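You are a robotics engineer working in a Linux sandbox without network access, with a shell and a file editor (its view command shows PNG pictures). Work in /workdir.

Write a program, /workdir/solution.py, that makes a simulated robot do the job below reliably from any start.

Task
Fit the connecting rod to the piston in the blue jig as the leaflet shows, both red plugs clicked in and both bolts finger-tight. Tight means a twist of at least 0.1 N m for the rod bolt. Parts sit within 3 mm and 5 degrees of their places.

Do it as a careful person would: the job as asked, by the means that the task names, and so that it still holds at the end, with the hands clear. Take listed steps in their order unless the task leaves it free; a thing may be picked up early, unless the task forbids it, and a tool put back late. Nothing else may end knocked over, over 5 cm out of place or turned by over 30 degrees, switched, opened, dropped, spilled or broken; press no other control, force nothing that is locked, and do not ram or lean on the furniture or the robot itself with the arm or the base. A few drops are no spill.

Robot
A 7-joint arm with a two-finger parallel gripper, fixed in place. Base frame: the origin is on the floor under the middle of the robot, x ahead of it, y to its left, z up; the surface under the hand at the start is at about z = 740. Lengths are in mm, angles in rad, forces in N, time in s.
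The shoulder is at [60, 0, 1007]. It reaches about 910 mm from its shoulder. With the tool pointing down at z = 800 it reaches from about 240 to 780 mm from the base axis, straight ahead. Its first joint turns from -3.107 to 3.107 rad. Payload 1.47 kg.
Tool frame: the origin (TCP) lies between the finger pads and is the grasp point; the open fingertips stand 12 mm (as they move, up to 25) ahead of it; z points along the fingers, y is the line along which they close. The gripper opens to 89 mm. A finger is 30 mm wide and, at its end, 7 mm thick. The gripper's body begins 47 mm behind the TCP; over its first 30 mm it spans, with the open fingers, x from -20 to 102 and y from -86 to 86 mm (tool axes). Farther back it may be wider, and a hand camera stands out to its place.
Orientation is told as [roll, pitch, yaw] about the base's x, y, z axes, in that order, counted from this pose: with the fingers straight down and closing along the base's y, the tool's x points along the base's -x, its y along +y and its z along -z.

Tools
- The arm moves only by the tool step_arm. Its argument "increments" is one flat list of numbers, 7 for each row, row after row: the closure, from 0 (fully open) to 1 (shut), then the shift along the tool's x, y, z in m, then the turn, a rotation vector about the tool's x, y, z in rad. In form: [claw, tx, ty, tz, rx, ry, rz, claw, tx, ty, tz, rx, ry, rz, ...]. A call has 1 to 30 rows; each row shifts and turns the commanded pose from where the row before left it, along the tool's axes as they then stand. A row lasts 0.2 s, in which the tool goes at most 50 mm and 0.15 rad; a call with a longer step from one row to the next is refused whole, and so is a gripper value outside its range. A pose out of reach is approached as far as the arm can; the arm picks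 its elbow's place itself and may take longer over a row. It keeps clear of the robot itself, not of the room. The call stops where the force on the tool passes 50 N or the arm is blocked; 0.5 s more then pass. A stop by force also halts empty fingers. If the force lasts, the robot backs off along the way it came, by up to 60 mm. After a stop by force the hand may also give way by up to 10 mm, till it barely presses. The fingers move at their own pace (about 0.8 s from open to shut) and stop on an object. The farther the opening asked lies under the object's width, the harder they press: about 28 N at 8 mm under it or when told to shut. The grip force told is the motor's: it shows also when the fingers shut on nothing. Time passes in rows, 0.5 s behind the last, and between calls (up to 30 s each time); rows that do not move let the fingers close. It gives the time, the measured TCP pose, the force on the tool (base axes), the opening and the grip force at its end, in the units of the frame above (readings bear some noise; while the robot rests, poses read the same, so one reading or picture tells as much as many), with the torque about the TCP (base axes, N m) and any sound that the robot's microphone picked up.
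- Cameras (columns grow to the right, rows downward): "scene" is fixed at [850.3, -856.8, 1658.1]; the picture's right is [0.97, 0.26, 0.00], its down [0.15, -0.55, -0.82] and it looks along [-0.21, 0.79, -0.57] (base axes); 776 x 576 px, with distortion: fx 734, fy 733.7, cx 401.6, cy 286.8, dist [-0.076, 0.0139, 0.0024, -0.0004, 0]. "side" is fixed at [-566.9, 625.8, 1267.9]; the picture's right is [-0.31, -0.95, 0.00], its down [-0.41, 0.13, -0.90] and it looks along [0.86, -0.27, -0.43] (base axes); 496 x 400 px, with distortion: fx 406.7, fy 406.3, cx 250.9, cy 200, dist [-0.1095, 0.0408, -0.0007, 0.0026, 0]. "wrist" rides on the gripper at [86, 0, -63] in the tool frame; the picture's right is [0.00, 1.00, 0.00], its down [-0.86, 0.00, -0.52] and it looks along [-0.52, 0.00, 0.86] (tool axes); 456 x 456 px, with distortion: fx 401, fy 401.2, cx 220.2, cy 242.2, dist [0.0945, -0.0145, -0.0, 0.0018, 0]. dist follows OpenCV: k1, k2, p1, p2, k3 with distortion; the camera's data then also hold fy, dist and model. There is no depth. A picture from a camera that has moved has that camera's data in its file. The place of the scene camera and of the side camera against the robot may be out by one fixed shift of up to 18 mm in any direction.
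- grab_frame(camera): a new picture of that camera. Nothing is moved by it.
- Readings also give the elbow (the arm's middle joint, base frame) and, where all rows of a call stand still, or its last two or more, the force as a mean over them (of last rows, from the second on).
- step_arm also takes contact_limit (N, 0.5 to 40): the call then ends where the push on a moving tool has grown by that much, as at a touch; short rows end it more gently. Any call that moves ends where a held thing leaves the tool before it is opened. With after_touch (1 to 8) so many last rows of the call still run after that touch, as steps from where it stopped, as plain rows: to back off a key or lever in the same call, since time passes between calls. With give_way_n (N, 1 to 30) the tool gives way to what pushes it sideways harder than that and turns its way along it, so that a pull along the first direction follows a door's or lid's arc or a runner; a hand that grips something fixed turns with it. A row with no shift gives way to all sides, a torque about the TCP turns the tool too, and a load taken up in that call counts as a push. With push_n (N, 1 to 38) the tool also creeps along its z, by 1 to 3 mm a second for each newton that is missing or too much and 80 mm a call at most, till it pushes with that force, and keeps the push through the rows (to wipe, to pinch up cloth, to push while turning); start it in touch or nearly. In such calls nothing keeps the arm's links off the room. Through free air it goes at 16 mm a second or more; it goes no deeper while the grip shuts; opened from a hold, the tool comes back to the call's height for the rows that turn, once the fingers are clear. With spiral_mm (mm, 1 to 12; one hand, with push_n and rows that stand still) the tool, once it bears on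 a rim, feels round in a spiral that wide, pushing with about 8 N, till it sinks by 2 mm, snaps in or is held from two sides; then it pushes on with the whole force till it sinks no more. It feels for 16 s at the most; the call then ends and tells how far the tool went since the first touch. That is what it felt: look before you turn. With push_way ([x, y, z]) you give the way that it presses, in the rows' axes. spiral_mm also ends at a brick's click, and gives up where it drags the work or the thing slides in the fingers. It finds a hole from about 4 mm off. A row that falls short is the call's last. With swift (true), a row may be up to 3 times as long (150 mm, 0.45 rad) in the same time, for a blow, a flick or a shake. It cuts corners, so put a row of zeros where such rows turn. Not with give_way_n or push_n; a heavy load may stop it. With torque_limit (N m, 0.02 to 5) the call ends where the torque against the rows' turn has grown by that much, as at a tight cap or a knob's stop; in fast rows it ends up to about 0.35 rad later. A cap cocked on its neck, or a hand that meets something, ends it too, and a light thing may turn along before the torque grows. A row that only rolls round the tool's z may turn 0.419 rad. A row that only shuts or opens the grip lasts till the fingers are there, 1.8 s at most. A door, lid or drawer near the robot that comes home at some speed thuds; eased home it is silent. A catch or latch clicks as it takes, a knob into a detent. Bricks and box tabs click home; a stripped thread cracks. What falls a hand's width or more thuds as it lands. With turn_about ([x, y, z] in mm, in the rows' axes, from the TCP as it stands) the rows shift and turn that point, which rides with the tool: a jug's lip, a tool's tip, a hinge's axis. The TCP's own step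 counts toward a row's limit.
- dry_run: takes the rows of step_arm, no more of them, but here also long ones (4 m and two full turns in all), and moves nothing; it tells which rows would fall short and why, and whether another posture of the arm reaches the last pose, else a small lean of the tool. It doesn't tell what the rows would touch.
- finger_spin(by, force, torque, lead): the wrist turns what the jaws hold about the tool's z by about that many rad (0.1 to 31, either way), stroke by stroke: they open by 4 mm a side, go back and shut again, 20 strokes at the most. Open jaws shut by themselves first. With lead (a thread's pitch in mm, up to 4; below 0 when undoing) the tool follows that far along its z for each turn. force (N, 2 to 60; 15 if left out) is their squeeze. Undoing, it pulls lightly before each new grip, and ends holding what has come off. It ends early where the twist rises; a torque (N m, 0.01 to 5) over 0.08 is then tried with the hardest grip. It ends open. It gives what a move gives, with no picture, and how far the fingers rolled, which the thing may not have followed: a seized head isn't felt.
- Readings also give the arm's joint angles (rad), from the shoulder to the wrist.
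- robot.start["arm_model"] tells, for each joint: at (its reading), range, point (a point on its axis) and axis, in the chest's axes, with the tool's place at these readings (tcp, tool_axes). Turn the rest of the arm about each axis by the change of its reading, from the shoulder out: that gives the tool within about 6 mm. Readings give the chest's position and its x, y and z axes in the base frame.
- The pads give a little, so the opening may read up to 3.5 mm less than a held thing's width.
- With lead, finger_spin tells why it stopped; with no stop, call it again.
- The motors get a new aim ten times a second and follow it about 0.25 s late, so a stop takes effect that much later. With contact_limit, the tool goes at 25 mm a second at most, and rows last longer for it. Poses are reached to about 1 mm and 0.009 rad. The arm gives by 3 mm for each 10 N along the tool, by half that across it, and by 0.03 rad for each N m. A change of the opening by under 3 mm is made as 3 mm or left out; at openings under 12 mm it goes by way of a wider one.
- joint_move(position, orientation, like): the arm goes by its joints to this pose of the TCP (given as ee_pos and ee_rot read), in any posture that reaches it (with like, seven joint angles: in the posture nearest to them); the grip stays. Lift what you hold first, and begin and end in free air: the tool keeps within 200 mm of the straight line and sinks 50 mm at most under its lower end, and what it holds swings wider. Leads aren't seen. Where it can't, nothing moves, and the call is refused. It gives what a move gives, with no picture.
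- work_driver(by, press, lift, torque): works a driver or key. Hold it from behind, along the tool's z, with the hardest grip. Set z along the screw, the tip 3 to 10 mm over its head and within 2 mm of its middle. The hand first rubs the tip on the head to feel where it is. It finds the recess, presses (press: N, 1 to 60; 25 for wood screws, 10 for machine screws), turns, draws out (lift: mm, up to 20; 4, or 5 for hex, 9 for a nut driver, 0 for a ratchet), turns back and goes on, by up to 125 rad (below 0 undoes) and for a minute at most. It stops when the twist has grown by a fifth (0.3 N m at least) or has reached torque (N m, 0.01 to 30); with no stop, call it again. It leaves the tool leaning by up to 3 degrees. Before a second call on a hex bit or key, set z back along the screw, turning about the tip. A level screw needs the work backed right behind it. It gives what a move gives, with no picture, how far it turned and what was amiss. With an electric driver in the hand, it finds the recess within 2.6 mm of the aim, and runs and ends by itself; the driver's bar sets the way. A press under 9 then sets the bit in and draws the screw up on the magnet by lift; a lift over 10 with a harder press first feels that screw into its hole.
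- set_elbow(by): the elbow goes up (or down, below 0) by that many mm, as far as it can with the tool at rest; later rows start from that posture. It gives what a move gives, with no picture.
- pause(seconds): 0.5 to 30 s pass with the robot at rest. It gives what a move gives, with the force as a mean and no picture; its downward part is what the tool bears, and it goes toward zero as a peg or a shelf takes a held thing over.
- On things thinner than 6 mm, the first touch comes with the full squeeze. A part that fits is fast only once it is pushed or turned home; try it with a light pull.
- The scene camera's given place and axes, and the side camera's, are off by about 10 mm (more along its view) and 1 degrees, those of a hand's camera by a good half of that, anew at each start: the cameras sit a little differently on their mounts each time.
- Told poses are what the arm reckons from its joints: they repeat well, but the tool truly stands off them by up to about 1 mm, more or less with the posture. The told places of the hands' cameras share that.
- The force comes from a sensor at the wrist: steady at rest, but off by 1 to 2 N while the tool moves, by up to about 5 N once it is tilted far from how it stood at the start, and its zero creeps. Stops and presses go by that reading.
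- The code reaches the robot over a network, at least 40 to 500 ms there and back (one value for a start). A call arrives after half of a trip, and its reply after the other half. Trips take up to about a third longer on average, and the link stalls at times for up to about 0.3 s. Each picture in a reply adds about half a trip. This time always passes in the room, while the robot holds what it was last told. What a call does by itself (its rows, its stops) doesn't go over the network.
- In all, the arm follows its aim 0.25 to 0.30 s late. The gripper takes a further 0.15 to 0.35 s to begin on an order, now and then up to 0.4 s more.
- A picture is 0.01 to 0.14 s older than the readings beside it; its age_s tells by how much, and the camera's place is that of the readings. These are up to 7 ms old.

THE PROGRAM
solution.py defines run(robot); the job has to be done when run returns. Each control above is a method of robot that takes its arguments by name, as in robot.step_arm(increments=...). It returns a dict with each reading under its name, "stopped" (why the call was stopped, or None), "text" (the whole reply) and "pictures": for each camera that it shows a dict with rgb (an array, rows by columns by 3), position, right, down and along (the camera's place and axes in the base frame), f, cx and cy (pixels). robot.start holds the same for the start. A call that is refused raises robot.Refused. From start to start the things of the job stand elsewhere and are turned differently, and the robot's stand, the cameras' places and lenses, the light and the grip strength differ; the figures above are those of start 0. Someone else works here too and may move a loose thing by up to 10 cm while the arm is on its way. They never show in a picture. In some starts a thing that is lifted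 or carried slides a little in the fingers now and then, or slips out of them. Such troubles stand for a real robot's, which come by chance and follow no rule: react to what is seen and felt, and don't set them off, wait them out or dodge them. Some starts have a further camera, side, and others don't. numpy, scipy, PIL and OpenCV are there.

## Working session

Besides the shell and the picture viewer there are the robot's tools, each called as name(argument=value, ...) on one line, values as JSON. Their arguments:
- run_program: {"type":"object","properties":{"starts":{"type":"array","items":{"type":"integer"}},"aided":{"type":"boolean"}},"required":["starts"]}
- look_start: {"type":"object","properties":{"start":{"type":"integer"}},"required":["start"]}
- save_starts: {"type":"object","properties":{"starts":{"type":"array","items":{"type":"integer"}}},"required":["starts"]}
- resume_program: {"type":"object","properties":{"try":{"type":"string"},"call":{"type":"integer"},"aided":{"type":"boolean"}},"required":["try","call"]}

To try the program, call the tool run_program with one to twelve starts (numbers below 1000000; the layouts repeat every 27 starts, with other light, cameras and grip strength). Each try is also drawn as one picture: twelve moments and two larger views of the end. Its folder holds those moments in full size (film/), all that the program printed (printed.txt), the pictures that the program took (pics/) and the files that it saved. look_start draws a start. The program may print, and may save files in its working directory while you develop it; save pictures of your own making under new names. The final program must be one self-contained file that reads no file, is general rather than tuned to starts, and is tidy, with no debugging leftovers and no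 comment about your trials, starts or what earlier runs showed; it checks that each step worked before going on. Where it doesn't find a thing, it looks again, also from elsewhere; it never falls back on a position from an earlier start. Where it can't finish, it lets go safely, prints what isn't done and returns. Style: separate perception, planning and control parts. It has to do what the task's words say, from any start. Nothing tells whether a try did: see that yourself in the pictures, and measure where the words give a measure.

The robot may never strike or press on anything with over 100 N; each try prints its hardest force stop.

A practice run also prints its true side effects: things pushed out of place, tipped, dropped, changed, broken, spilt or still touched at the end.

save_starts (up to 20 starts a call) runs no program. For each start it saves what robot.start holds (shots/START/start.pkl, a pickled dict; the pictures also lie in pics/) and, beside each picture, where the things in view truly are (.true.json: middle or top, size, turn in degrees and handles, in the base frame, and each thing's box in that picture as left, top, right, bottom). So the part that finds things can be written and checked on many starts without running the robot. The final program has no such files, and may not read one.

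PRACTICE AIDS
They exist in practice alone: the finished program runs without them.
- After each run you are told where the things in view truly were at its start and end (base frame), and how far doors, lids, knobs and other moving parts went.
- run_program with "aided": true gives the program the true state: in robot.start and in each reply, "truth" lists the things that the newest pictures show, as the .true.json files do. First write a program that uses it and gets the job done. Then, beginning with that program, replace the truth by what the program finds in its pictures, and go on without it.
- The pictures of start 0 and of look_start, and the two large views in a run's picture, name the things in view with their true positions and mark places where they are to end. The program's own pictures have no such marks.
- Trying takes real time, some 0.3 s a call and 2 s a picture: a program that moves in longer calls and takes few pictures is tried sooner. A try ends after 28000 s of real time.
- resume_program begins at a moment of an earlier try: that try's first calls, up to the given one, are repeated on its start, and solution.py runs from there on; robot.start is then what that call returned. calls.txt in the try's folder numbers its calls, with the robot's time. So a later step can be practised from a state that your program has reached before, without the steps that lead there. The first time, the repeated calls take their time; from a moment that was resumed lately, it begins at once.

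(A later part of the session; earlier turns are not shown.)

```bash
cd /workdir && cat src/p4b_rough.py src/p4c_transfer.py src/p5_seats.py src/p6_look.py
```

```text
def shortfall(value, least):
    return np.maximum(least - value, 0)


def random_tools(point, scatter, count=24000):
    """Tool poses that point downward in any way, with the fingertips about the point."""
    ways = DICE.normal(size=(count, 3))
    ways[:, 2] = -np.abs(ways[:, 2]) - 0.25 * np.hypot(ways[:, 0], ways[:, 1])
    z, y = unit(ways), unit(np.cross(ways, DICE.normal(size=(count, 3))))
    poses = np.tile(np.eye(4), (count, 1, 1))
    poses[:, :3, :3] = np.stack([np.cross(y, z), y, z], 2)
    offsets = DICE.uniform(-1, 1, (count, 3)) * scatter * np.where(DICE.random((count, 1)) < 0.5, [1, 0, 1], 1)
    poses[:, :3, 3] = point + np.einsum("nij,nj->ni", poses[:, :3, :3], offsets - 20 * Z)
    return poses


def climb(space, poses, judge, rounds=60):
    """Tool poses without a fault, found by bettering the given ones at random; judge gives faults and costs."""
    kinematics = space.kinematics

    def rate(poses, q, reached):
        faults, costs = judge(poses)
        beyond = shortfall(q, kinematics.low + kinematics.ABOVE_LOW + 0.05) + shortfall(
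            -q, kinematics.BELOW_HIGH + 0.05 - kinematics.high)
        room = space.of_arm(q, 15)
        faults = faults + 0.3 * shortfall(room, 4) + 30 * beyond.sum(1) + 50 * ~reached
        return faults, 3 * (faults > 0) + faults + 0.3 * (costs + kinematics.strain(q) + 0.03 * (15 - room))

    poses = poses[kinematics.in_reach(poses)]
    if len(poses) < 100:
        return poses[:0]
    poses = poses[np.argsort(np.concatenate([judge(some)[0] for some in np.array_split(poses, 10)]))[:1500]]
    q, reached = kinematics.solve(poses)
    faults, scores = rate(poses, q, reached)
    for keep, size in zip(np.geomspace(400, 50, rounds).astype(int), np.geomspace(1, 0.15, rounds)):
        best, brood = np.argsort(scores)[:keep], 1200 // keep
        poses, q, faults, scores = poses[best], q[best], faults[best], scores[best]
        parents = np.repeat(np.arange(len(best)), brood)
        steps = DICE.normal(size=(len(parents), 6)) * size * DICE.uniform(0.2, 1.3, (len(parents), 1))
        tried = poses[parents]
        tried[:, :3, 3] += 20 * tried[:, :3, 2] + steps[:, :3] * [4, 4, 1.5]
        tried[:, :3, :3] = turn(0.13 * steps[:, 3:]) @ tried[:, :3, :3]
        tried[:, :3, 3] -= 20 * tried[:, :3, 2]
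        tried_q, reached = kinematics.refine(tried, q[parents], 8)
        tried_faults, tried_scores = rate(tried, tried_q, reached)
        child = np.argmin(tried_scores.reshape(-1, brood), axis=1) + np.arange(len(best)) * brood
        better = tried_scores[child] < scores
        for old, new in ((poses, tried), (q, tried_q), (faults, tried_faults), (scores, tried_scores)):
            old[better] = new[child[better]]
    order = np.argsort(scores)
    return poses[order[faults[order] == 0]]


def crowding(space, poses, openings, with_bulk=True):
    """Faults and costs of the hand's nearness to things, each pose with its own opening."""
    faults, costs = np.zeros(len(poses)), np.zeros(len(poses))
    for opening in np.unique(openings):
        index = np.flatnonzero(openings == opening)
        room = space.of_blades(poses[index], float(opening), 2.5)
        faults[index] += shortfall(room, 0.7)
        costs[index] += 0.4 * (2.5 - room)
        for balls in bulk(float(opening)) if with_bulk else ():
            room = balls.clearance(poses[index], space.bodies, 8)
            faults[index] += 0.5 * shortfall(room, 2.6)
            costs[index] += 0.03 * (8 - room) ** 2
    return faults, costs


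def pinch(space, part, poses):
    """How jaws at the poses would close on the part: faults, costs, the width held and the opening needed."""
    points = apply(part.T, thinned(part.mesh.points, part.mesh.radius / 14)).astype(np.float32)
    axes, origins = poses[:, :3, :3].astype(np.float32), poses[:, None, :3, 3].astype(np.float32)
    x, y, z = np.moveaxis((points - origins) @ axes, 2, 0)
    tips = np.array([fingertip(min(2 * half + 4, 88)) for half in np.abs(y).max(1)], np.float32)[:, None]
    inside = np.minimum(np.minimum(15 - np.abs(x), tips - z), z - tips + 40)
    faults, ends, middles, spreads = np.zeros(len(poses)), [], [], 0
    for side in (y, -y):
        firm = side - np.maximum(2.5 - inside, 0)
        outmost = firm.max(1, keepdims=True)
        ends.append(np.max(side - 10 * np.maximum(-1.5 - inside, 0), axis=1))
        faults += shortfall(outmost[:, 0], ends[-1] - 0.3) + shortfall(inside.max(1), 3.5)
        weights = np.exp((firm - outmost) / 0.5)
        weights /= weights.sum(1, keepdims=True)
        middles.append(np.stack([np.sum(weights * x, 1), np.sum(weights * z, 1)], 1))
        spreads += np.sqrt(np.sum(weights * ((x - middles[-1][:, :1]) ** 2 + (z - middles[-1][:, 1:]) ** 2), 1))
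    width, opening = np.clip(ends[0] + ends[1], 1, 88), 2 * np.maximum(*ends) + 4
    skew = np.maximum(np.linalg.norm(middles[0] - middles[1], axis=1) - 0.7 * spreads, 0) / width
    middle = np.einsum("ni,nij->nj", part.middle - poses[:, :3, 3], poses[:, :3, :3])
    lever = np.linalg.norm(middle[:, ::2] - (middles[0] + middles[1]) / 2, axis=1)
    centred = np.tile(shifted(part.T, 2 * Z), (len(poses), 1, 1))
    centred[:, :3, 3] += poses[:, :3, 1] * (ends[1] - ends[0])[:, None] / 2
    faults += shortfall(load_of(part.kind, np.eye(4)).clearance(centred, space.bodies, 1), -1)
    faults += shortfall(5, centred[:, 2, 3] - part.T[2, 3]) + 10 * shortfall(0.7, skew)
    faults += 0.3 * shortfall(86, opening) + 0.3 * shortfall(width, 5)
    costs = 2.5 * skew + 8 * shortfall(0.3, skew) + 0.03 * lever + 0.04 * np.abs(ends[0] - ends[1]) + 0.15 * shortfall(spreads, 6)
    return faults, costs, 4 * np.floor(width / 4), np.clip(4 * np.ceil(opening / 4), 12, 88)


def rough_holds(space, part):
    """Holds that take the part from where it lies in any way at all."""
    beside = Space(space.kinematics, [*space.bodies, part])

    def judge(poses):
        faults, costs, widths, openings = pinch(space, part, poses)
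        (f1, c1), (f2, c2) = crowding(beside, poses, openings), crowding(space, poses, widths, False)
        return faults + f1 + f2, costs + c1 + c2 + 1.2 * (1 + poses[:, 2, 2])

    poses = climb(space, random_tools(part.middle, [15, 38, 5]), judge)
    if not len(poses):
        return ()
    _, costs, _, openings = pinch(space, part, poses)
    return Holds(inv(part.T) @ poses, openings - 4, costs, np.arange(len(poses)))


def roomier_shifts(space, part):
    """Level shifts, the best first, along which the part can slide to where it is easier to take."""
    kind, holds = part.kind, holds_of(part.kind)
    tools = (upright(part) @ kind.alike @ holds.T[:, None]).reshape(-1, 4, 4)
    tools = DICE.permutation(tools[(tools[:, 2, 2] < -0.4) & (tools[:, 2, 3] > part.middle[2])])[:4000]
    tools = tools[np.isfinite(space.postures(tools)[1])]
    hand, skin, opening = bulk(24.0), load_of(kind, np.eye(4)), float(np.median(holds.width)) + 5

    def ease(by):
        there = shifted(tools, by)
        rooms = [3 * space.of_blades(there, opening, 5), *(balls.clearance(there, space.bodies, 15) for balls in hand)]
        return np.mean(np.sort(np.min(rooms, axis=0))[-5:])

    found, now = [], ease(0 * Z) if len(tools) else np.inf
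    for bearing, length in grid(span(0, 345, 15), (15, 30, 55, 90)):
        by = length * level(rad(bearing))
        path = shifted(np.tile(part.T, (12, 1, 1)), np.linspace(by / 12, 1.1 * by, 12) + 2 * Z)
        if skin.clearance(path, space.bodies, 1).min() > -0.5 and len(tools):
            found.append((ease(by) - now, by))
    return [by for gain, by in sorted(found, key=lambda pair: -pair[0]) if gain > 1.5]


def plan_shove(space, part):
    """A straight move of a fingertip that pushes the part to a roomier place, or None.

    It is given as the tool's pose and posture at the start, the jaws' opening and the shift.
    """
    skin, tried = apply(part.T, thinned(part.mesh.points, part.mesh.radius / 8)), []

    def bite(poses, opening):
        local = (skin - poses[:, None, :3, 3]) @ poses[:, :3, :3]
        local[..., 1] = np.abs(local[..., 1]) - opening / 2
        return -FINGER.distance(local - fingertip(opening) * Z, 12).min(1)

    def judge(poses, by, opening):
        way, openings = unit(by), np.full(len(poses), opening)
        faults, costs = np.mean([crowding(space, shifted(poses, run), openings) for run in (0 * way, 17 * way)], 0)
        onward = sum(crowding(space, shifted(poses, share * by), openings)[0] for share in (0.5, 1))
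        bites = np.min([bite(shifted(poses, 9 * way + aside * np.cross(way, Z)), opening) for aside in (-3, 3)], 0)
        faults = 2 * faults + shortfall(-bite(poses, opening), 2) + shortfall(bites, 2.3)
        return faults, costs - bites + np.sqrt(onward)

    for by in roomier_shifts(space, part):
        if len(tried) < 5 and all(angle_between(by, other) > rad(25) for other in tried):
            tried.append(by)
            for opening in (0.0, 88.0):
                starts = random_tools(part.middle - 10 * unit(by), [15, 3 + 0.6 * opening, 8], 10000)
                poses = climb(space, starts, functools.partial(judge, by=by, opening=opening), 40)[:10]
                for run, T, q, cost in ((run, *start) for run in np.arange(np.linalg.norm(by) + 3, 14, -3)
                                        for start in zip(poses, *space.postures(poses))):
                    if np.isfinite(cost) and space.line(q, T, shifted(T, run * unit(by)), opening) is not None:
                        return T, q, opening, run * unit(by)
    return None


def clear_spots(space, jig, radius):
    """Places on the bench, the roomiest first, where a part can be set down to take it anew."""
    places = grid(span(-300, 560, 20), span(BENCH[0, 1] + 45, BENCH[1, 1] - 70, 15), [0])
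    spots, things = apply(jig, places), [body for body in space.bodies if body.mesh is not ROOM]

    def room_at(height, cap):
        return np.min([body.mesh.distance(apply(inv(body.T), spots + Z * height), cap) for body in things], axis=0)

    reach = np.linalg.norm((spots - space.kinematics.shoulder)[:, :2], axis=1)
    merit = (room_at(15, 70) / 70 + np.minimum(room_at(130, 170), WALL - places[:, 1]) / 170 - np.abs(reach - 470) / 250
             + np.minimum(places[:, 1] - BENCH[0, 1], 80) / 120)
    merit[room_at(8, 80) < radius + 10] = -np.inf
    while np.isfinite(merit.max()):
        spot = spots[np.argmax(merit)]
        yield spot
        merit[np.linalg.norm(spots - spot, axis=1) < 90] = -np.inf


def stages(spot, kind, rests, all_round):
    """Seats that lay a part on the spot in each of the rests, turned every way that matters."""
    for rest, yaw in itertools.product(rests, span(0, 330, 30)):
        if all_round or not (yaw and kind.lathed and abs(rest[2, 2]) > 0.99):
            T = spin(Z, rad(yaw)) @ rest
            yield shifted(T, spot - [*apply(T, kind.mesh.middle)[:2], apply(T, kind.mesh.corners)[:, 2].min()])


class Transfer:
    """Plans how a part gets to its seat.

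    A plan is the visit that picks the part up and the seat to bring it to: its own, or one on the bench
    from which it can be taken in a better way. The bolder the plan, the more the choice is left to chance.
    """

    REGRASP_COST, DEAD_END_COST = 1.5, 14.0

    def __init__(self, space, jig, part, seat, boldness):
        self.space, self.jig, self.part, self.boldness, self.holds = space, jig, part, boldness, holds_of(part.kind)
        self.place = self._station(seat)
        self.to_place = self.holds.cost + self.place.least
        self.has_way_in = np.isfinite(self.to_place.min())

    def _station(self, seat):
        station = Station(self.space, seat, self.holds)
        station.cost += self.boldness * DICE.random((self.holds.family.max() + 1, len(station.alike)))[self.holds.family]
        return station

    def by_grips(self):
        """A plan with the grips that are known for the kind of part, or None."""
        kind, holds = self.part.kind, self.holds
        pick = self._station(Seat(kind, upright(self.part), runs=(165, 60, 14) if kind is ROD else (45, 14)))
        best, visits = cheapest([pick, self.place], holds.cost)
        plan, to_pick = visits and (visits[0], self.place.seat), holds.cost + pick.least
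        if not np.isfinite(to_pick.min()) or best < self.REGRASP_COST + 0.5 * to_pick.min() + self.to_place.min():
            return plan
        if plan and kind is ROD:
            return plan
        first = Station(self.space, pick.seat, holds[holds.best_of_each_family(to_pick)])
        return self._by_way_of_bench(first, kind.rests, best) or plan

    def anyhow(self):
        """A plan with any hold that gets the part out of a tight place, or None."""
        part, holds = self.part, rough_holds(self.space, self.part)
        if not len(holds):
            return None
        source = Seat(part.kind, part.T, runs=(45, 14, 5), options=[(0, 4, 0)], steepest=rad(100))
        return self._by_way_of_bench(Station(self.space, source, holds, AS_IT_IS), [pose(R=part.T[:3, :3])], np.inf,
                                     options=[(0, 4, 0), (3, 4, 1), (7, 4, 2)], steepest=rad(100))

    def _by_way_of_bench(self, first, rests, best, **manner):
        """A plan that costs less than best, with a hold of the first station and one of the rests; or None."""
        space, kind, plan = self.space, self.part.kind, None
        second = self.holds.best_of_each_family(self.to_place)
        for spot in itertools.islice(clear_spots(space, self.jig, kind.mesh.radius), 4):
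            for T in stages(spot, kind, rests, first.alike is AS_IT_IS):
                there = Station(space, Seat(kind, T, **manner), first.holds, first.alike)
                if np.isfinite(there.least).any():
                    onward = np.min(Station(space, Seat(kind, T), self.holds[second]).least + self.to_place[second])
                    dead_end = self.DEAD_END_COST + 3 * (abs(T[2, :3] @ self.part.T[2, :3]) > 0.9)
                    onward = self.REGRASP_COST + min(onward, dead_end) + self.boldness * DICE.random()
                    if onward + 0.5 * np.min(there.least + first.least + first.holds.cost) < best:
                        cost, visits = cheapest([first, there], first.holds.cost)
                        if onward + 0.5 * cost < best:
                            best, plan = onward + 0.5 * cost, (visits[0], there.seat)
            if best < self.to_place.min() + 6:
                break
        return plan


def assembly(jig):
    """The seats of all parts in the leaflet's order, each with its name."""
    def at(x, y, z, turned=np.eye(4)):
        return jig @ pose((x, y, z)) @ turned

    def letting_go(gaps, cost_per_mm):
        return [(gap, spread, gap * cost_per_mm + extra) for gap in gaps for spread, extra in ((8, 0), (4, 0.4))]

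    right, level_tool = jig[:3, 0], rad(92)
    holes = (("rear", BOLT_SPAN), ("front", -BOLT_SPAN))
    return {
        "rod": Seat(ROD, at(0, 0, SPLIT_HEIGHT), -Z, (155, 60), letting_go([0], 0)),
        "pin": Seat(PIN, at(0, 0, PIN_HEIGHT, Z_TO_X), right, [80], letting_go([27, 32, 37, 42], 0.04)),
        "right plug": Seat(PLUG, at(PISTON_FLAT, 0, PIN_HEIGHT, HALF_TURN @ Z_TO_X), -right, (31, 19),
                           letting_go([0], 0), level_tool),
        "left plug": Seat(PLUG, at(-PISTON_FLAT, 0, PIN_HEIGHT, Z_TO_X), right, [32], letting_go([0], 0), level_tool),
        **{f"{side} sleeve": Seat(SLEEVE, at(0, y, SPLIT_HEIGHT + 0.8), -Z, [24], letting_go([0, 1.5, 3], 0.2), level_tool)
           for side, y in holes},
        "lower shell": Seat(SHELL, at(0, 0, SPLIT_HEIGHT, UPSIDE_DOWN), -Z, [42], letting_go([3, 4.5, 6, 7.5, 9], 0.2)),
        "core": Seat(CORE, at(0, 0, SPLIT_HEIGHT, Z_TO_X), -Z, [42], letting_go([0], 0)),
        "upper shell": Seat(SHELL, at(0, 0, SPLIT_HEIGHT), -Z, [40], letting_go([4.5, 6, 7.5, 9], 0.15)),
        "cap": Seat(CAP, at(0, 0, SPLIT_HEIGHT), -Z, [40], letting_go([0, 1.5, 3], 0.25)),
        **{f"{side} bolt": Seat(BOLT, at(0, y, SPLIT_HEIGHT + CAP_BOSS), -Z, [48], letting_go([8, 13, 18, 23], 0.03),
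                                level_tool) for side, y in holes},
    }


def edge_on(point, tilt, opening):
    """The tool, tilted about y, with the fingertips' edge that is away from the camera on the point."""
    R = frame_from((math.sin(tilt), 0, -math.cos(tilt)), Y)
    return pose(point - R @ [-15.4 * bool(tilt), 0, fingertip(opening)], R)


def pin_pushes():
    """Poses, in the pin's frame, in which the fingertips push on its left end and fit into the piston's bore."""
    return Holds([inv(Z_TO_X) @ spin(X, rad(lean)) @ edge_on((-32, 0, -3), rad(35), 6) for lean in span(-75, 75, 15)], 6)


def shell_presses():
    """Poses, in the lower shell's frame, in which a fingertip bears on each of its ends."""
    return Holds([UPSIDE_DOWN @ half @ edge_on((0, 0, 0), rad(tilt), 42) for tilt in (0, 15, 30)
                  for half in (np.eye(4), HALF_TURN)], 42)


def bolt_turns(space, seat):
    """Poses, in a bolt's frame, with the jaws round its head and room for the hand to turn either way."""
    holds = Holds([spin(Z, rad(yaw)) @ edge_on((0, 0, 7.8), 0, 13) for yaw in span(0, 345, 15)], 26)
    q, costs = space.postures(seat.T @ holds.T)
    room = np.min([space.of_bulk(seat.T @ holds.T @ spin(Z, by), 26.0, 30) for by in span(-1, 1, 0.25)], axis=0)
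    return Holds(holds.T, 26, 0.05 * (30 - room) + 0.5 * np.abs(q[:, 6]))[np.isfinite(costs) & (room > 3) & (np.abs(q[:, 6]) < 2)]


def viewpoints(space, camera, targets, distances, slants):
    """Tool poses in free air from which the wrist camera looks at a target, their postures and costs."""
    in_hand, opening, poses = inv(camera.tool) @ camera.T, round(camera.opening, 0), []
    for distance, bearing, slant, roll in grid(distances, span(0, 315, 45), slants, (0, 90, 180, 270)):
        along = math.sin(rad(slant)) * level(rad(bearing)) - math.cos(rad(slant)) * Z
        if slant or not roll:
            T = pose(-distance * along, frame_from(along, level(rad(bearing + roll)))) @ inv(in_hand)
            poses += [shifted(T, target) for target in targets]
    poses = np.array(poses)
    poses = poses[(poses[:, 2, 2] < -0.3) & space.kinematics.in_reach(poses)]
    poses = poses[(space.of_bulk(poses, 88.0, 16) > 15) & (space.of_blades(poses, 88.0, 16) > 15)]
    q, costs = space.postures(poses)
    good = np.flatnonzero(np.isfinite(costs))
    good = good[space.margins(q[good], opening, None, poses[good]) > Router.AIR]
    return poses[good], q[good], costs[good]


def plan_looks(space, camera, posture, options, points, screens, near, want, most):
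    """Poses and postures, out of the options, whose pictures show each point from `want` sides.

    Screens are the bodies that may hide a point; a picture counts fully up to the range `near`.
    """
    poses, q, costs = options
    if not len(poses):
        return []
    views = [camera.moved(T) for T in poses]
    ways = np.array([view.position for view in views])[:, None] - points
    worth = np.array([view.sees(points, screens) for view in views]) * np.minimum(near / np.linalg.norm(ways, axis=2), 1)
    ways, lack, chosen = unit(ways), np.full(len(points), float(want)), []
    costs = costs + 0.25 * np.abs(q - posture) @ Router.EFFORT
    while len(chosen) < most:
        gains = np.minimum(worth, lack) @ lack
        best = int(np.argmax(gains / (6 + costs)))
        if gains[best] < 0.2:
            break
        chosen.append(best)
        lack = np.maximum(lack - worth[best], 0)
        apart = np.linalg.norm(ways - ways[best], axis=2)
        worth = worth * np.where(worth[best] > 0, np.minimum(apart / 0.6, 1), 1)
    tour = []
    while chosen:
        nearest = min(chosen, key=lambda i: np.abs(q[i] - posture) @ Router.EFFORT)
        chosen.remove(nearest)
        posture = q[nearest]
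        tour.append((poses[nearest], posture))
    return tour
```

```bash
cd /workdir && cat src/q1_arm.py src/q2_lookout.py src/d6_scene.py
```

```text
# ======================================================================================
# Control
# ======================================================================================

class Setback(Exception):
    """A step did not go as planned."""


class Arm:
    """Moves the robot. `aim` is the pose that it was last told to take, `T` the one it measures."""

    FULLY_OPEN = 88.8

    def __init__(self, robot):
        self.robot, self.kinematics, self.clicks = robot, Kinematics(robot.start), 0
        self._note(robot.start)
        self.aim, self.asked = self.T, self.opening

    def _note(self, reply):
        self.T = pose(reply["ee_pos"], Rotation.from_euler("xyz", reply["ee_rot"]).as_matrix() @ TOOL_DOWN)
        self.q = np.array(reply["joint angles"])
        self.force = np.array(reply.get("mean force", reply["contact_force"]))
        self.opening, self.stopped = reply["opening"], reply.get("stopped")
        sounds = [line for line in reply.get("text", "").splitlines() if line.startswith("heard")]
        self.clicks += any("snap" in sound or "click" in sound for sound in sounds)

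    def _step(self, rows, **options):
        closure = float(np.clip(1 - self.asked / self.FULLY_OPEN, 0, 1))
        try:
            self._note(self.robot.step_arm(increments=[float(v) for row in rows for v in (closure, *row)], **options))
        except self.robot.Refused as refusal:
            raise Setback(f"a move was refused ({refusal})")

    @staticmethod
    def _row(start, end):
        D = inv(start) @ end
        return np.concatenate([D[:3, 3] / 1000, rotvec(D[:3, :3])])

    def rest(self, rows=3):
        self._step([np.zeros(6)] * rows)

    def set_jaws(self, opening):
        self.asked = opening
        self.rest(1)

    def slide(self, goal, step, touch):
        """Goes straight to the goal, by step mm a row, or till the force has grown by touch; tells if it got there."""
        start = self.aim
        distance, angle = gap(start, goal)
        count = max(1, math.ceil(distance / step), math.ceil(angle / (0.008 * step)))
        path = [between(start, goal, i / count) for i in range(count + 1)]
        rows = [self._row(a, b) for a, b in zip(path, path[1:])]
        for first in range(0, count, 30):
            self._step(rows[first:first + 30], contact_limit=touch)
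            if self.stopped:
                share = np.dot(self.T[:3, 3] - start[:3, 3], goal[:3, 3] - start[:3, 3]) / max(distance, 1e-6) ** 2
                on_line = "measured one" not in self.stopped and distance > 200 * angle
                self.aim = between(start, goal, share) if on_line else self.T
                return False
        self.aim = goal
        return True

    def shift(self, by, step, touch):
        return self.slide(shifted(self.aim, by), step, touch)

    def true_up(self):
        """Takes out what the tool, at rest in free air, stands off its aim."""
        distance, angle = gap(self.T, self.aim)
        if (distance > 0.8 or angle > 0.012) and distance < 8 and angle < 0.1:
            self._step([self._row(self.T, self.aim), np.zeros(6), np.zeros(6)])

    def feel_in(self, way, force, spiral):
        """Presses along the way, and feels round in a spiral for the hole."""
        self._step([np.zeros(6)] * 5, push_n=force, spiral_mm=spiral, push_way=(way @ self.aim[:3, :3]).tolist())
        self.aim = self.T

    def screw(self, angle, torque):
        """Turns what is between the jaws, stroke by stroke; tells whether the twist rose to the torque."""
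        self._note(self.robot.finger_spin(by=angle, force=15, lead=math.copysign(0.05, angle), torque=torque))
        self.aim, self.asked = self.T, self.opening
        return "torque asked for" in (self.stopped or "")

    def swing(self, goal, posture, stride=1.0):
        """Goes by the joints to the posture, in legs short enough to keep to the checked way."""
        start = self.q
        count = max(1, math.ceil(np.max(np.abs(posture - start) * [1, 1, 1, 1, 1, 1, 0.6]) / stride))
        for i in range(1, count + 1):
            q = start + (posture - start) * i / count
            T = goal if i == count else self.kinematics.forward(q)[0][0]
            angles = Rotation.from_matrix(T[:3, :3] @ TOOL_DOWN).as_euler("xyz")
            try:
                self._note(self.robot.joint_move(position=T[:3, 3].tolist(), orientation=angles.tolist(),
                                                 like=q.tolist()))
            except self.robot.Refused as refusal:
                if stride < 0.3:
                    raise Setback(f"the arm found no way ({refusal})")
                return self.swing(goal, posture, stride / 2)
            self.aim = self.T if self.stopped else T
            if self.stopped:
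                raise Setback(f"the arm was stopped on its way ({self.stopped})")

    def travel(self, bodies, goal, posture, load=None):
        """Goes to the goal by a way that keeps clear of the bodies."""
        router = Router(Space(self.kinematics, bodies), round(self.opening, 0), load)
        legs = router.route(self.q, self.aim, posture, goal)
        if legs is None:
            raise Setback("there is no free way for the arm")
        for T, q, straight in legs:
            if not straight:
                self.swing(T, q)
            elif not self.slide(T, 5.0, 12):
                raise Setback(f"the arm was stopped on its way ({self.stopped})")

    def picture(self, mount):
        self.rest(2)
        view = View(self.robot.grab_frame(camera="wrist")["pictures"]["wrist"], self.T, self.opening)
        view.T = view.told @ mount
        return view


class Lookout:
    """Takes the wrist camera to where it is needed, and keeps the scene up to date."""

    def __init__(self, arm):
        self.arm, self.mount, self.scene = arm, np.eye(4), None
        self.camera = View(arm.robot.start["pictures"]["wrist"], arm.T, arm.opening)

    def picture(self):
        self.camera = self.arm.picture(self.mount)
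        return self.camera

    def tour(self, obstacles, points, screens, targets, distances, want, most, slants=(0, 20, 40)):
        """Pictures, aimed at the targets from the distances, that show each of the points from `want` sides."""
        space, camera, views = Space(self.arm.kinematics, obstacles), copy.copy(self.camera), []
        camera.opening = self.arm.opening
        options = viewpoints(space, camera, targets, distances, slants)
        for T, q in plan_looks(space, camera, self.arm.q, options, points, screens, np.mean(distances[:2]), want, most):
            with contextlib.suppress(Setback):
                self.arm.travel(obstacles, T, q)
                views.append(self.picture())
        return views

    def close_look(self, body, count=2, slants=(20, 40)):
        scene = self.scene
        points = apply(body.T, thinned(body.mesh.points, body.mesh.radius))
        distances = np.array([170, 230, 310]) + max(body.mesh.radius - 35, 0)
        return self.tour(scene.obstacles(), points, scene.bodies(body), [body.middle], distances, count, count, slants)

    def _look_round_for_jig(self):
        kinematics = self.arm.kinematics
        for face in sorted(span(-1.5, 1.5, 0.5), key=lambda face: abs(face - self.arm.q[0])):
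            q = np.array([face, -0.3, 0, 1.7, 0, np.pi - 1.4, 0])
            self.arm.travel([], kinematics.forward(q)[0][0], q)
            jig = rough_jig([self.picture()])
            if jig is not None:
                return jig
        raise Setback("the blue jig is nowhere to be seen")

    def _look_over_bench(self, jig, obstacles, screens):
        return self.tour(obstacles, apply(jig, grid(span(-460, 600, 40), span(-160, 140, 50), [10])), screens,
                         apply(jig, grid(span(-400, 500, 100), (0, 70), [0])), (330, 400), 3.5, 16)

    def survey(self, use_fixed_cameras):
        """Finds the jig, the true place of the wrist camera, and all that stands on the bench."""
        pictures = self.arm.robot.start["pictures"]
        jig = rough_jig([View(picture) for picture in pictures.values()]) if use_fixed_cameras else None
        jig = self._look_round_for_jig() if jig is None else jig
        corners, middle = thinned(JIG.points, 50), np.array([0, 0, 70])
        views = self.tour([Body(UNSEEN, jig)], apply(jig, corners), [], [apply(jig, middle)], (300, 380), 4, 4)
        jig = rough_jig(views)
        if jig is None:
            raise Setback("the blue jig is not where it seemed to be")
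        self.mount, jig = calibrated(self.mount, jig, views, (24, 16, 8, 4, 2, 2))
        views += self._look_over_bench(jig, [Body(UNSEEN, jig)], [Body(JIG, jig)])
        self.mount, jig = calibrated(self.mount, jig, views, (4, 2, 2))
        scene = Scene(jig)
        scene.chart_fixtures(views)
        close = self.tour([*scene.obstacles(), Body(LOW_THINGS, jig)], apply(jig, corners), scene.bodies(scene.jig_body),
                          apply(jig, grid([0], [0], (60, 165))), (150, 200), 4, 5, (20, 40, 60))
        self.mount, jig = calibrated(self.mount, jig, views + close, (4, 2, 2))
        self.scene = Scene(jig)
        self.scene.chart_fixtures(views + close)
        self._follow_up(self.scene.review(views + close))

    def _follow_up(self, doubts, kind=None):
        """Looks closely at unexplained spots, as long as parts (of the kind) are lacking."""
        for spot in doubts[:4]:
            if self.scene.lacking()[kind] if kind else self.scene.lacking():
                self.scene.review(self.close_look(Part(PIN, pose(spot + 12 * Z)), 3))

    def search(self, kind, around=None):
        """Looks for parts of a kind: near a place, or else all over the bench."""
        scene = self.scene
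        obstacles = [*scene.obstacles(), Body(LOW_THINGS, scene.jig)]
        if around is None:
            views = self._look_over_bench(scene.jig, obstacles, scene.bodies())
            scene.chart_fixtures(views)
        else:
            middle = apply(inv(scene.jig), around) * [1, 1, 0] + 10 * Z
            points = middle + grid(span(-120, 120, 30), span(-120, 120, 30), [0])
            points = points[in_box(points, [*BENCH[0], 0], [*BENCH[1], 20]) & (np.linalg.norm(points - middle, axis=1) < 125)]
            targets = apply(scene.jig, middle + grid((-50, 0, 50), (-50, 0, 50), [0]))
            views = self.tour(obstacles, apply(scene.jig, points), scene.bodies(), targets, (280, 350), 3.5, 6)
        self._follow_up(scene.review(views), kind)

    def locate(self, seat):
        """A loose part for the seat, freshly measured, and the views of it."""
        scene, searched = self.scene, False
        for _ in range(6):
            if scene.candidates(seat):
                part = scene.candidates(seat)[0]
                views = self.close_look(part)
                if not views or scene.confirm(part, views):
                    return part, views
                self.search(seat.kind, part.middle)
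            elif not searched:
                self.search(seat.kind)
                searched = True
        raise Setback(f"no {seat.kind.name} is to be seen")


def clamped(kind, in_hand, hold):
    """The hold once the jaws have shut on a part that stood at in_hand: they centre it and leave it only its swivel."""
    middle = apply(in_hand, kind.mesh.middle) * [1, 0, 1]
    R = turn(Y * rotvec((in_hand @ hold)[:3, :3])[1]) @ hold[:3, :3].T
    return inv(pose(middle - R @ kind.mesh.middle, R))


def between_pads(part, view, others, searching=False):
    """The part as the view shows it, if it can only have slid or swivelled between the pads."""
    axes, in_hand = view.tool[:3, :3], apply(inv(view.tool) @ part.T, part.mesh.points)
    beyond = np.hypot(np.maximum(np.abs(in_hand[:, 0]) - 14, 0), np.maximum(in_hand[:, 2] - fingertip(view.opening) + 1, 0))
    pivot = np.average(part.mesh.points, axis=0, weights=np.exp(-beyond))
    moves = grid((-5, 0, 5), [0], (-5, 0, 5), [0], (-0.4, 0, 0.4), [0]) if searching else np.zeros((1, 6))
    starts = [stepped(part.T, np.kron(np.eye(2), axes) @ move, pivot) for move in moves]
    return best_fit(part.kind, starts, [view], others, spread([0.6, 0.3, 0.6, 0.004, 0.04, 0.004], axes), pivot=pivot)


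def seated(seat, views, others):
    """The part in or over its seat as the views show it; in doubt, it is taken to be in."""
    within = best_fit(seat.kind, [seat.T], views, others, spread([0.4, 0.4, 0.4, 0.01, 0.01, 0.01]), (4, 2, 2))
    anyhow = best_fit(seat.kind, [seat.short(rise) for rise in (0, 3, 6, 10)], views, others, spread([2, 2, 3, 0.1, 0.1, 0.1]))
    return within if within.share > 0.92 * anyhow.share else anyhow


def common_shift(bodies, view, others):
    """The small shift of all the bodies that lays their edges best on those of the view."""
    outlines = [Outline(view, body, [*(other for other in others if other is not body), *view.fingers])
                for body in bodies]
    rows = [(outline.pull, *outline.search(4), outline.weights) for outline in outlines]
    return settle(*map(np.concatenate, zip(*rows)), np.eye(3) / 0.5 ** 2, np.zeros(3), 4)[0]


class Scene:
    """What is known of the bench: the jig, the fixtures, the loose parts and, by their seats, the fitted ones."""

    def __init__(self, jig):
        self.jig, self.white = jig, np.zeros(2)
        self.jig_body, self.piston = Body(JIG, jig), Body(PISTON, jig)
        self.fixtures, self.loose, self.fitted = {}, [], {}

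    def bodies(self, *without):
        known = [self.jig_body, self.piston, *self.fixtures.values(), *self.loose, *self.fitted.values()]
        return [body for body in known if body not in without]

    def obstacles(self, *without):
        unseen = [] if "leaflet" in self.fixtures else [Body(LEFT_END, self.jig)]
        return [*self.bodies(*without), *unseen, Body(ROOM, self.jig)]

    def lacking(self):
        known = collections.Counter(part.kind for part in [*self.loose, *self.fitted.values()])
        return collections.Counter(STOCK) - known

    def chart_fixtures(self, views):
        self.white, found = find_fixtures(self.jig, views)
        self.fixtures.update(found)
        if "stand" in self.fixtures and self.lacking()[ROD]:
            self.loose.append(Part(ROD, self.fixtures["stand"].T @ pose((0, 0, STAND_HEIGHT))))

    def confirm(self, part, views):
        """Fits a loose part to the views, or forgets it if they don't show it; tells which."""
        found = measured(part, views, self.bodies(part), self.jig[2, 3])
        if found.share < convincing(part.kind):
            self.loose.remove(part)
            return False
        part.T, part.share, part.lying = found.T, found.share, found.lying
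        return True

    def review(self, views):
        """Brings the loose parts up to date with the views; gives the spots that stay unexplained."""
        for part in [part for part in self.loose if part.kind is not ROD]:
            near = nearest_views(views, part.middle, self.bodies(part), 5)
            if len(near) > 1:
                self.confirm(part, near)
        flat = [self.jig_body, Body(BENCH_TOP, self.jig), *(b for b in self.fixtures.values() if b.mesh is not LEAFLET)]
        lacking = {kind: count for kind, count in self.lacking().items() if kind is not ROD}
        found, doubts = find_parts(Chart(self.jig), views, self.white, self.bodies(*flat), flat, lacking)
        self.loose += found
        return doubts

    def candidates(self, seat):
        """The loose parts that could fill the seat: the surest first, and of these the one that is turned most like it."""
        parts = sorted((part for part in self.loose if part.kind is seat.kind), key=lambda part: -part.share)
        wanted = STOCK[seat.kind] - sum(part.kind is seat.kind for part in self.fitted.values())
        return sorted(parts[:wanted], key=lambda part: seat.kind.misfit(part.T, seat.T)[1]) + parts[wanted:]
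```

```bash
cd /workdir && cat src/q3_handler.py src/q4_job.py
```

```text
class Load:
    """A part in the hand: `hold` is the tool's pose in the part's frame, `origin` the visit that picked it up."""

    def __init__(self, kind, hold, opening, origin):
        self.kind, self.hold, self.opening, self.origin = kind, hold, opening, origin

    @property
    def balls(self):
        return load_of(self.kind, self.hold)

    def part_at(self, tool):
        return Part(self.kind, tool @ inv(self.hold))


class Handler:
    """Picks parts up, carries them and sets them down."""

    def __init__(self, arm, lookout):
        self.arm, self.lookout, self.scene, self.load = arm, lookout, lookout.scene, None

    def space(self, *without):
        return Space(self.arm.kinematics, self.scene.obstacles(*without))

    def go_aloft(self):
        """Draws the arm back, high over the bench."""
        q = np.array([heading(self.scene.jig[:3, 3]), -0.3, 0, 1.9, 0, np.pi - 1.6, 0])
        self.arm.travel(self.scene.obstacles(), self.arm.kinematics.forward(q)[0][0], q)

    def approach(self, goal, posture, opening):
        """Brings the empty hand to the goal, with the jaws at the opening."""
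        arm = self.arm
        if abs(opening - arm.opening) > 1:
            if min(self.space().margins(arm.q[None], round(jaws, 0))[0]
                   for jaws in np.linspace(arm.opening, opening, 5)[1:]) < 3:
                self.go_aloft()
            arm.set_jaws(opening)
        arm.travel(self.scene.obstacles(), goal, posture)

    def pick(self, part, views, visit):
        arm, scene, kind, others = self.arm, self.scene, part.kind, self.scene.bodies(part)
        self.approach(visit.empty, visit.empty_q, visit.opening)
        views = [*views, self.lookout.picture()]
        seen = best_fit(kind, [part.T], views[-1:], others, spread([1, 1, 1, 0.02, 0.02, 0.02]), (4, 2))
        if seen.share < 0.2 and seen.length > 15:
            raise Setback(f"the {kind.name} is no longer there")
        arm.true_up()
        if not arm.slide(visit.tool, 3, 5) and gap(arm.T, visit.tool)[0] > 2.5:
            arm.slide(visit.empty, 4, 12)
            raise Setback(f"the hand met something on its way to the {kind.name}")
        views += [self.lookout.picture()] * 2
        freedom = spread([1, 1, 0.2, 3e-4, 3e-4, 0.03] if part.lying else [1, 1, 1, 0.01, 0.01, 0.01])
        seen = best_fit(kind, [part.T], views, others, freedom, (4, 2))
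        hold = clamped(kind, inv(arm.T) @ seen.T @ inv(part.T) @ visit.tool @ inv(visit.hold), visit.hold)
        arm.set_jaws(0)
        if not min(visit.width - 5, 3) < arm.opening < visit.width + 2.2:
            self.leave(visit)
            raise Setback(f"the jaws did not close on the {kind.name} as they should")
        scene.loose.remove(part)
        self.load = Load(kind, hold, arm.opening, visit)
        if not arm.shift(visit.loaded[:3, 3] - visit.tool[:3, 3], 4, 14) or not self.holds_load():
            raise Setback(f"the {kind.name} did not come up")

    def holds_load(self):
        return self.load is not None and self.arm.opening > 0.5 * self.load.opening

    def visit_with_load(self, seat, alike=None):
        seat = copy.copy(seat)
        seat.steepest += rad(8)
        return visit_with(self.space(), seat, Holds(self.load.hold, self.load.origin.width), alike)

    def carry(self, visit):
        """Brings the load to where it goes in at the visit."""
        load = self.load
        if visit is None:
            raise Setback(f"the {load.kind.name} cannot be brought to its place as it is held")
        load.hold = visit.hold
        if np.all(np.less(gap(self.arm.aim, visit.loaded), (8, 0.12))):
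            self.arm.slide(visit.loaded, 3, 12)
        else:
            self.arm.travel(self.scene.obstacles(), visit.loaded, visit.loaded_q, load.balls)
        if not self.holds_load():
            raise Setback(f"the {load.kind.name} slipped out")
        return visit

    def sight_load(self, view):
        """Corrects the hold by what the view shows of the load; tells whether it had slid markedly."""
        load, others = self.load, self.scene.bodies()
        expected = load.part_at(view.tool)
        seen = between_pads(expected, view, others)
        if seen.share < 0.3:
            wider = between_pads(expected, view, others, True)
            seen = wider if wider.share > seen.share + 0.1 else seen
        if seen.share < 0.2:
            return False
        ray, off = unit(expected.middle - view.position), seen.middle - expected.middle
        across = off - ray * (off @ ray)
        slid = np.linalg.norm(across) > 1.2 or abs(off @ ray) > 2.2 or load.kind.misfit(seen.T, expected.T)[1] > rad(2.5)
        load.hold = inv(seen.T if slid else shifted(expected.T, across)) @ view.tool
        return slid

    def aim_by_sight(self, visit, view):
        """Moves the visit by as much as the view shows the jig to be off, and trues the hand up for it."""
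        scene = self.scene
        marks = [scene.jig_body, scene.piston, *(part for part in scene.fitted.values() if part.kind in (ROD, CAP))]
        visit.shift(common_shift(marks, view, scene.bodies() + ([self.load.part_at(view.tool)] if self.load else [])))
        self.arm.true_up()

    def line_up(self, seat):
        """Carries the load to its seat, and gives the visit as corrected by sight."""
        visit = self.carry(self.visit_with_load(seat))
        view = self.lookout.picture()
        if self.sight_load(view):
            anew = self.visit_with_load(seat, AS_IT_IS) or self.visit_with_load(seat)
            if anew or gap(self.load.hold, visit.hold)[1] > rad(5):
                visit, view = self.carry(anew), self.lookout.picture()
        visit.shift(apply(visit.tool @ inv(visit.hold), seat.kind.mesh.middle) - self.load.part_at(visit.tool).middle)
        self.aim_by_sight(visit, view)
        return visit

    def advance(self, visit, way, beyond, touch):
        """Goes in at the visit till a touch, at most so far beyond it; tells how far short of it the tool stays."""
        if self.short_of(visit, way) < 16 or self.arm.slide(shifted(visit.tool, -way * 14), 2.5, touch):
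            self.arm.slide(shifted(visit.tool, way * beyond), 1.2, touch)
        return self.short_of(visit, way)

    def short_of(self, visit, way):
        return (visit.tool[:3, 3] - self.arm.T[:3, 3]) @ way

    def leave(self, visit):
        self.load = None
        self.arm.set_jaws(visit.opening)
        self.arm.shift(visit.empty[:3, 3] - visit.tool[:3, 3], 4, 10)

    def set_down(self, visit):
        """Lowers the load onto what is under it and lets it go, as a loose part."""
        if self.advance(visit, -Z, 5, 4) > 13:
            self.arm.slide(visit.loaded, 4, 12)
            raise Setback(f"something is in the way of the {self.load.kind.name}")
        part = self.load.part_at(self.arm.T)
        part.share = 1.0
        self.scene.loose.append(part)
        self.leave(visit)

    def shove(self, part):
        """Pushes a part out of a tight place with a fingertip; tells whether there was a way to."""
        plan = plan_shove(self.space(part), part)
        if plan is None:
            return False
        start, posture, opening, by = plan
        self.approach(start, posture, opening)
        self.arm.true_up()
        self.arm.shift(by, 2, 10)
        went = (self.arm.T[:3, 3] - start[:3, 3]) @ unit(by)
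        part.T = shifted(part.T, unit(by) * max(went - 3, 0))
        self.arm.shift(-unit(by) * np.clip(went, 0, 8), 2, 15)
        return True

    def fetch(self, seat, boldness):
        """Takes a part in such a way that it can go to the seat, by way of the bench if need be."""
        for _ in range(5):
            part, views = self.lookout.locate(seat)
            transfer = Transfer(self.space(part), self.scene.jig, part, seat, boldness)
            if not transfer.has_way_in:
                raise Setback("the hand cannot get at its place")
            plan = transfer.by_grips()
            if plan is None and boldness % 1 and self.shove(part):
                continue
            plan = plan or transfer.anyhow()
            if plan is None and self.shove(part):
                continue
            if plan is None:
                raise Setback(f"there is no way to take the {part.kind.name}")
            visit, goal = plan
            self.pick(part, views, visit)
            if goal is seat:
                return
            self.set_down(self.carry(self.visit_with_load(goal)))
        raise Setback(f"no good hold on the {seat.kind.name} was found")

    def recover(self):
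        """Ends with an empty hand: puts a load back where it came from, or looks for one that was lost."""
        arm, load = self.arm, self.load
        if load is None:
            return
        arm.rest(4)
        if self.holds_load():
            if gap(arm.aim, load.origin.tool)[0] > gap(load.origin.loaded, load.origin.tool)[0] + 3:
                arm.travel(self.scene.obstacles(), load.origin.loaded, load.origin.loaded_q, load.balls)
            self.set_down(load.origin)
        else:
            self.load = None
            lost = load.part_at(load.origin.tool if load.kind is ROD else arm.T)
            if load.kind is ROD:
                self.scene.loose.append(lost)
            else:
                self.lookout.search(load.kind, lost.middle)


class Job:
    """Works through the leaflet: brings each part to its seat, makes it fast, and checks it."""

    TRIES = 7
    TIGHT = 0.15

    def __init__(self, arm, lookout):
        self.arm, self.lookout, self.scene, self.handler = arm, lookout, lookout.scene, Handler(arm, lookout)
        self.to_do = assembly(self.scene.jig)

    def work(self):
        for name, seat in list(self.to_do.items()):
            for attempt in range(self.TRIES):
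                try:
                    self.handler.recover()
                    self.fit(name, seat, 0.5 * attempt)
                    break
                except Setback as setback:
                    print(f"{name}: {setback}")
            else:
                return
            del self.to_do[name]

    def fit(self, name, seat, boldness):
        if name not in self.scene.fitted:
            self.handler.fetch(seat, boldness)
            visit = self.insert(seat)
            self.scene.fitted[name] = Part(seat.kind, seat.short(visit.gap if seat.kind is PIN else 0))
            self.handler.leave(visit)
        if seat.kind is PIN:
            self.push_home(name, seat, boldness)
        elif seat.kind is BOLT:
            self.check(name, seat, 9)
            self.tighten(name, seat, boldness)
            self.check(name, seat)
        elif name == "lower shell":
            self.level(name, seat, boldness)
        elif seat.kind is not PLUG:
            self.check(name, seat, slant=rad(12 if seat.kind is SLEEVE else 7))

    def insert(self, seat):
        """Brings the load into its seat, lining it up anew where it does not go in; gives the visit."""
        arm, handler = self.arm, self.handler
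        for _ in range(3):
            visit = handler.line_up(seat)
            if (self.click_in if seat.kind is PLUG else self.put_in)(visit, seat):
                return visit
            if not handler.holds_load():
                raise Setback("it slipped out")
            arm.shift(-seat.way * ((arm.aim[:3, 3] - visit.loaded[:3, 3]) @ seat.way), 3, 25)
        raise Setback("it does not go in")

    def put_in(self, visit, seat):
        """Lowers or slides the load in, feeling for the hole if it lands on the rim; tells whether it went in."""
        arm, handler = self.arm, self.handler
        heavy = seat.kind in (ROD, PIN)
        beyond = 0 if seat.kind in (PIN, BOLT) else visit.gap + 3
        if handler.advance(visit, seat.way, beyond, 8 if heavy else 4) > 1.8 and handler.holds_load():
            arm.feel_in(seat.way, 8 if heavy else 5, 3)
            if handler.holds_load():
                handler.sight_load(self.lookout.picture())
        if not handler.holds_load():
            return False
        part = handler.load.part_at(arm.T)
        short = (apply(seat.T, part.mesh.middle) - part.middle) @ seat.way
        aside, angle = seat.kind.misfit(part.T, seat.short(short))
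        return short < visit.gap + 2.2 and aside < 3 and angle < rad(8)

    def click_in(self, visit, seat):
        """Presses a plug in, ever harder; tells whether it clicked."""
        arm, handler, clicks = self.arm, self.handler, self.arm.clicks
        handler.advance(visit, seat.way, 6, 8)
        for force in (12, 22, 36):
            if arm.clicks == clicks and handler.holds_load():
                arm.feel_in(seat.way, force, 2.5)
        if arm.clicks > clicks:
            arm.rest(2)
            arm.shift(arm.force / 6, 1.5, 20)
        return arm.clicks > clicks

    def reach_for(self, name, seat, holds, boldness):
        """Brings the empty hand to where it goes in to work on a fitted part with one of the holds."""
        holds.cost = holds.cost + boldness * DICE.random(len(holds))
        visit = visit_with(self.handler.space(self.scene.fitted[name]), seat, holds, AS_IT_IS)
        if visit is None:
            raise Setback("the hand cannot get at it")
        self.handler.approach(visit.loaded, visit.loaded_q, visit.width)
        self.handler.aim_by_sight(visit, self.lookout.picture())
        return visit

    def push_home(self, name, seat, boldness):
        """Pushes the pin to the piston's middle with the fingertips."""
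        pin = self.scene.fitted[name]
        run = gap(pin.T, seat.T)[0] + 12
        visit = self.reach_for(name, Seat(PIN, seat.T, seat.way, [run], [(3, 0, 0)]), pin_pushes(), boldness)
        short = self.handler.advance(visit, seat.way, 2.5, 20) + visit.gap
        pin.T = seat.short(max(short, 0))
        self.arm.shift(-seat.way * 16, 3, 20)
        if short > 2.8:
            raise Setback(f"it sticks {short:.0f} mm short of its place")

    def level(self, name, seat, boldness):
        """Presses both ends of the lower shell flush with the rod's split face, unless they are so already."""
        for force in (10, 18, 28):
            if self.check(name, seat, 5, rad(30)) < rad(1.3):
                break
            visit = self.reach_for(name, Seat(SHELL, seat.T, -Z, [25], [(2, 0, 0)]), shell_presses(), boldness)
            self.handler.advance(visit, -Z, 12, force)
            self.arm.slide(visit.loaded, 4, 30)
        else:
            self.check(name, seat, slant=rad(4.5))

    def tighten(self, name, seat, boldness):
        """Screws a bolt in with the fingers till it is tight."""
        arm, holds = self.arm, bolt_turns(self.handler.space(), seat)
        visit = self.reach_for(name, Seat(BOLT, seat.T, -Z, [35], [(0, 0, 0)]), holds, boldness)
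        if self.handler.advance(visit, -Z, 0, 5) > 2:
            arm.slide(visit.loaded, 4, 10)
            raise Setback("the fingers do not get round its head")
        tight = any(arm.screw(12, self.TIGHT) for _ in range(4))
        arm.set_jaws(visit.width)
        arm.shift(Z * 35, 4, 10)
        if not tight:
            raise Setback("it does not get tight")

    def check(self, name, seat, slack=2.6, slant=rad(7)):
        """Looks whether a part sits in its seat, and tells by what angle it is off; if not, it counts as loose again."""
        scene, part, views = self.scene, self.scene.fitted[name], []
        for slants in ((40, 60), (20, 50)):
            views += self.lookout.close_look(part, 2, slants)
            found = seated(seat, views, scene.bodies(part))
            distance, angle = seat.kind.misfit(found.T, seat.T)
            if found.share > 0.22 and distance < slack and angle < slant:
                part.T = found.T if distance > 2.6 else seat.T
                return angle
        del scene.fitted[name]
        if found.share > 0.3:
            scene.loose.append(found)
            raise Setback(f"it sits {distance:.1f} mm and {math.degrees(angle):.0f} degrees off")
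        self.lookout.search(seat.kind, part.middle)
        raise Setback("it is not in its place")

    def withdraw(self):
        """Empties the hand and draws the arm back from the bench."""
        self.handler.recover()
        self.handler.go_aloft()


def run(robot):
    arm = Arm(robot)
    lookout = Lookout(arm)
    for attempt in range(3):
        try:
            lookout.survey(use_fixed_cameras=attempt == 0)
            break
        except Setback as setback:
            print(f"survey: {setback}")
    if lookout.scene is None:
        print("Not done: nothing was fitted, as the jig was not found.")
        return
    job = Job(arm, lookout)
    job.work()
    try:
        job.withdraw()
    except Setback as setback:
        print(f"withdrawing: {setback}")
    print(f"Not done: {', '.join(job.to_do)}." if job.to_do else "All parts are fitted.")
```

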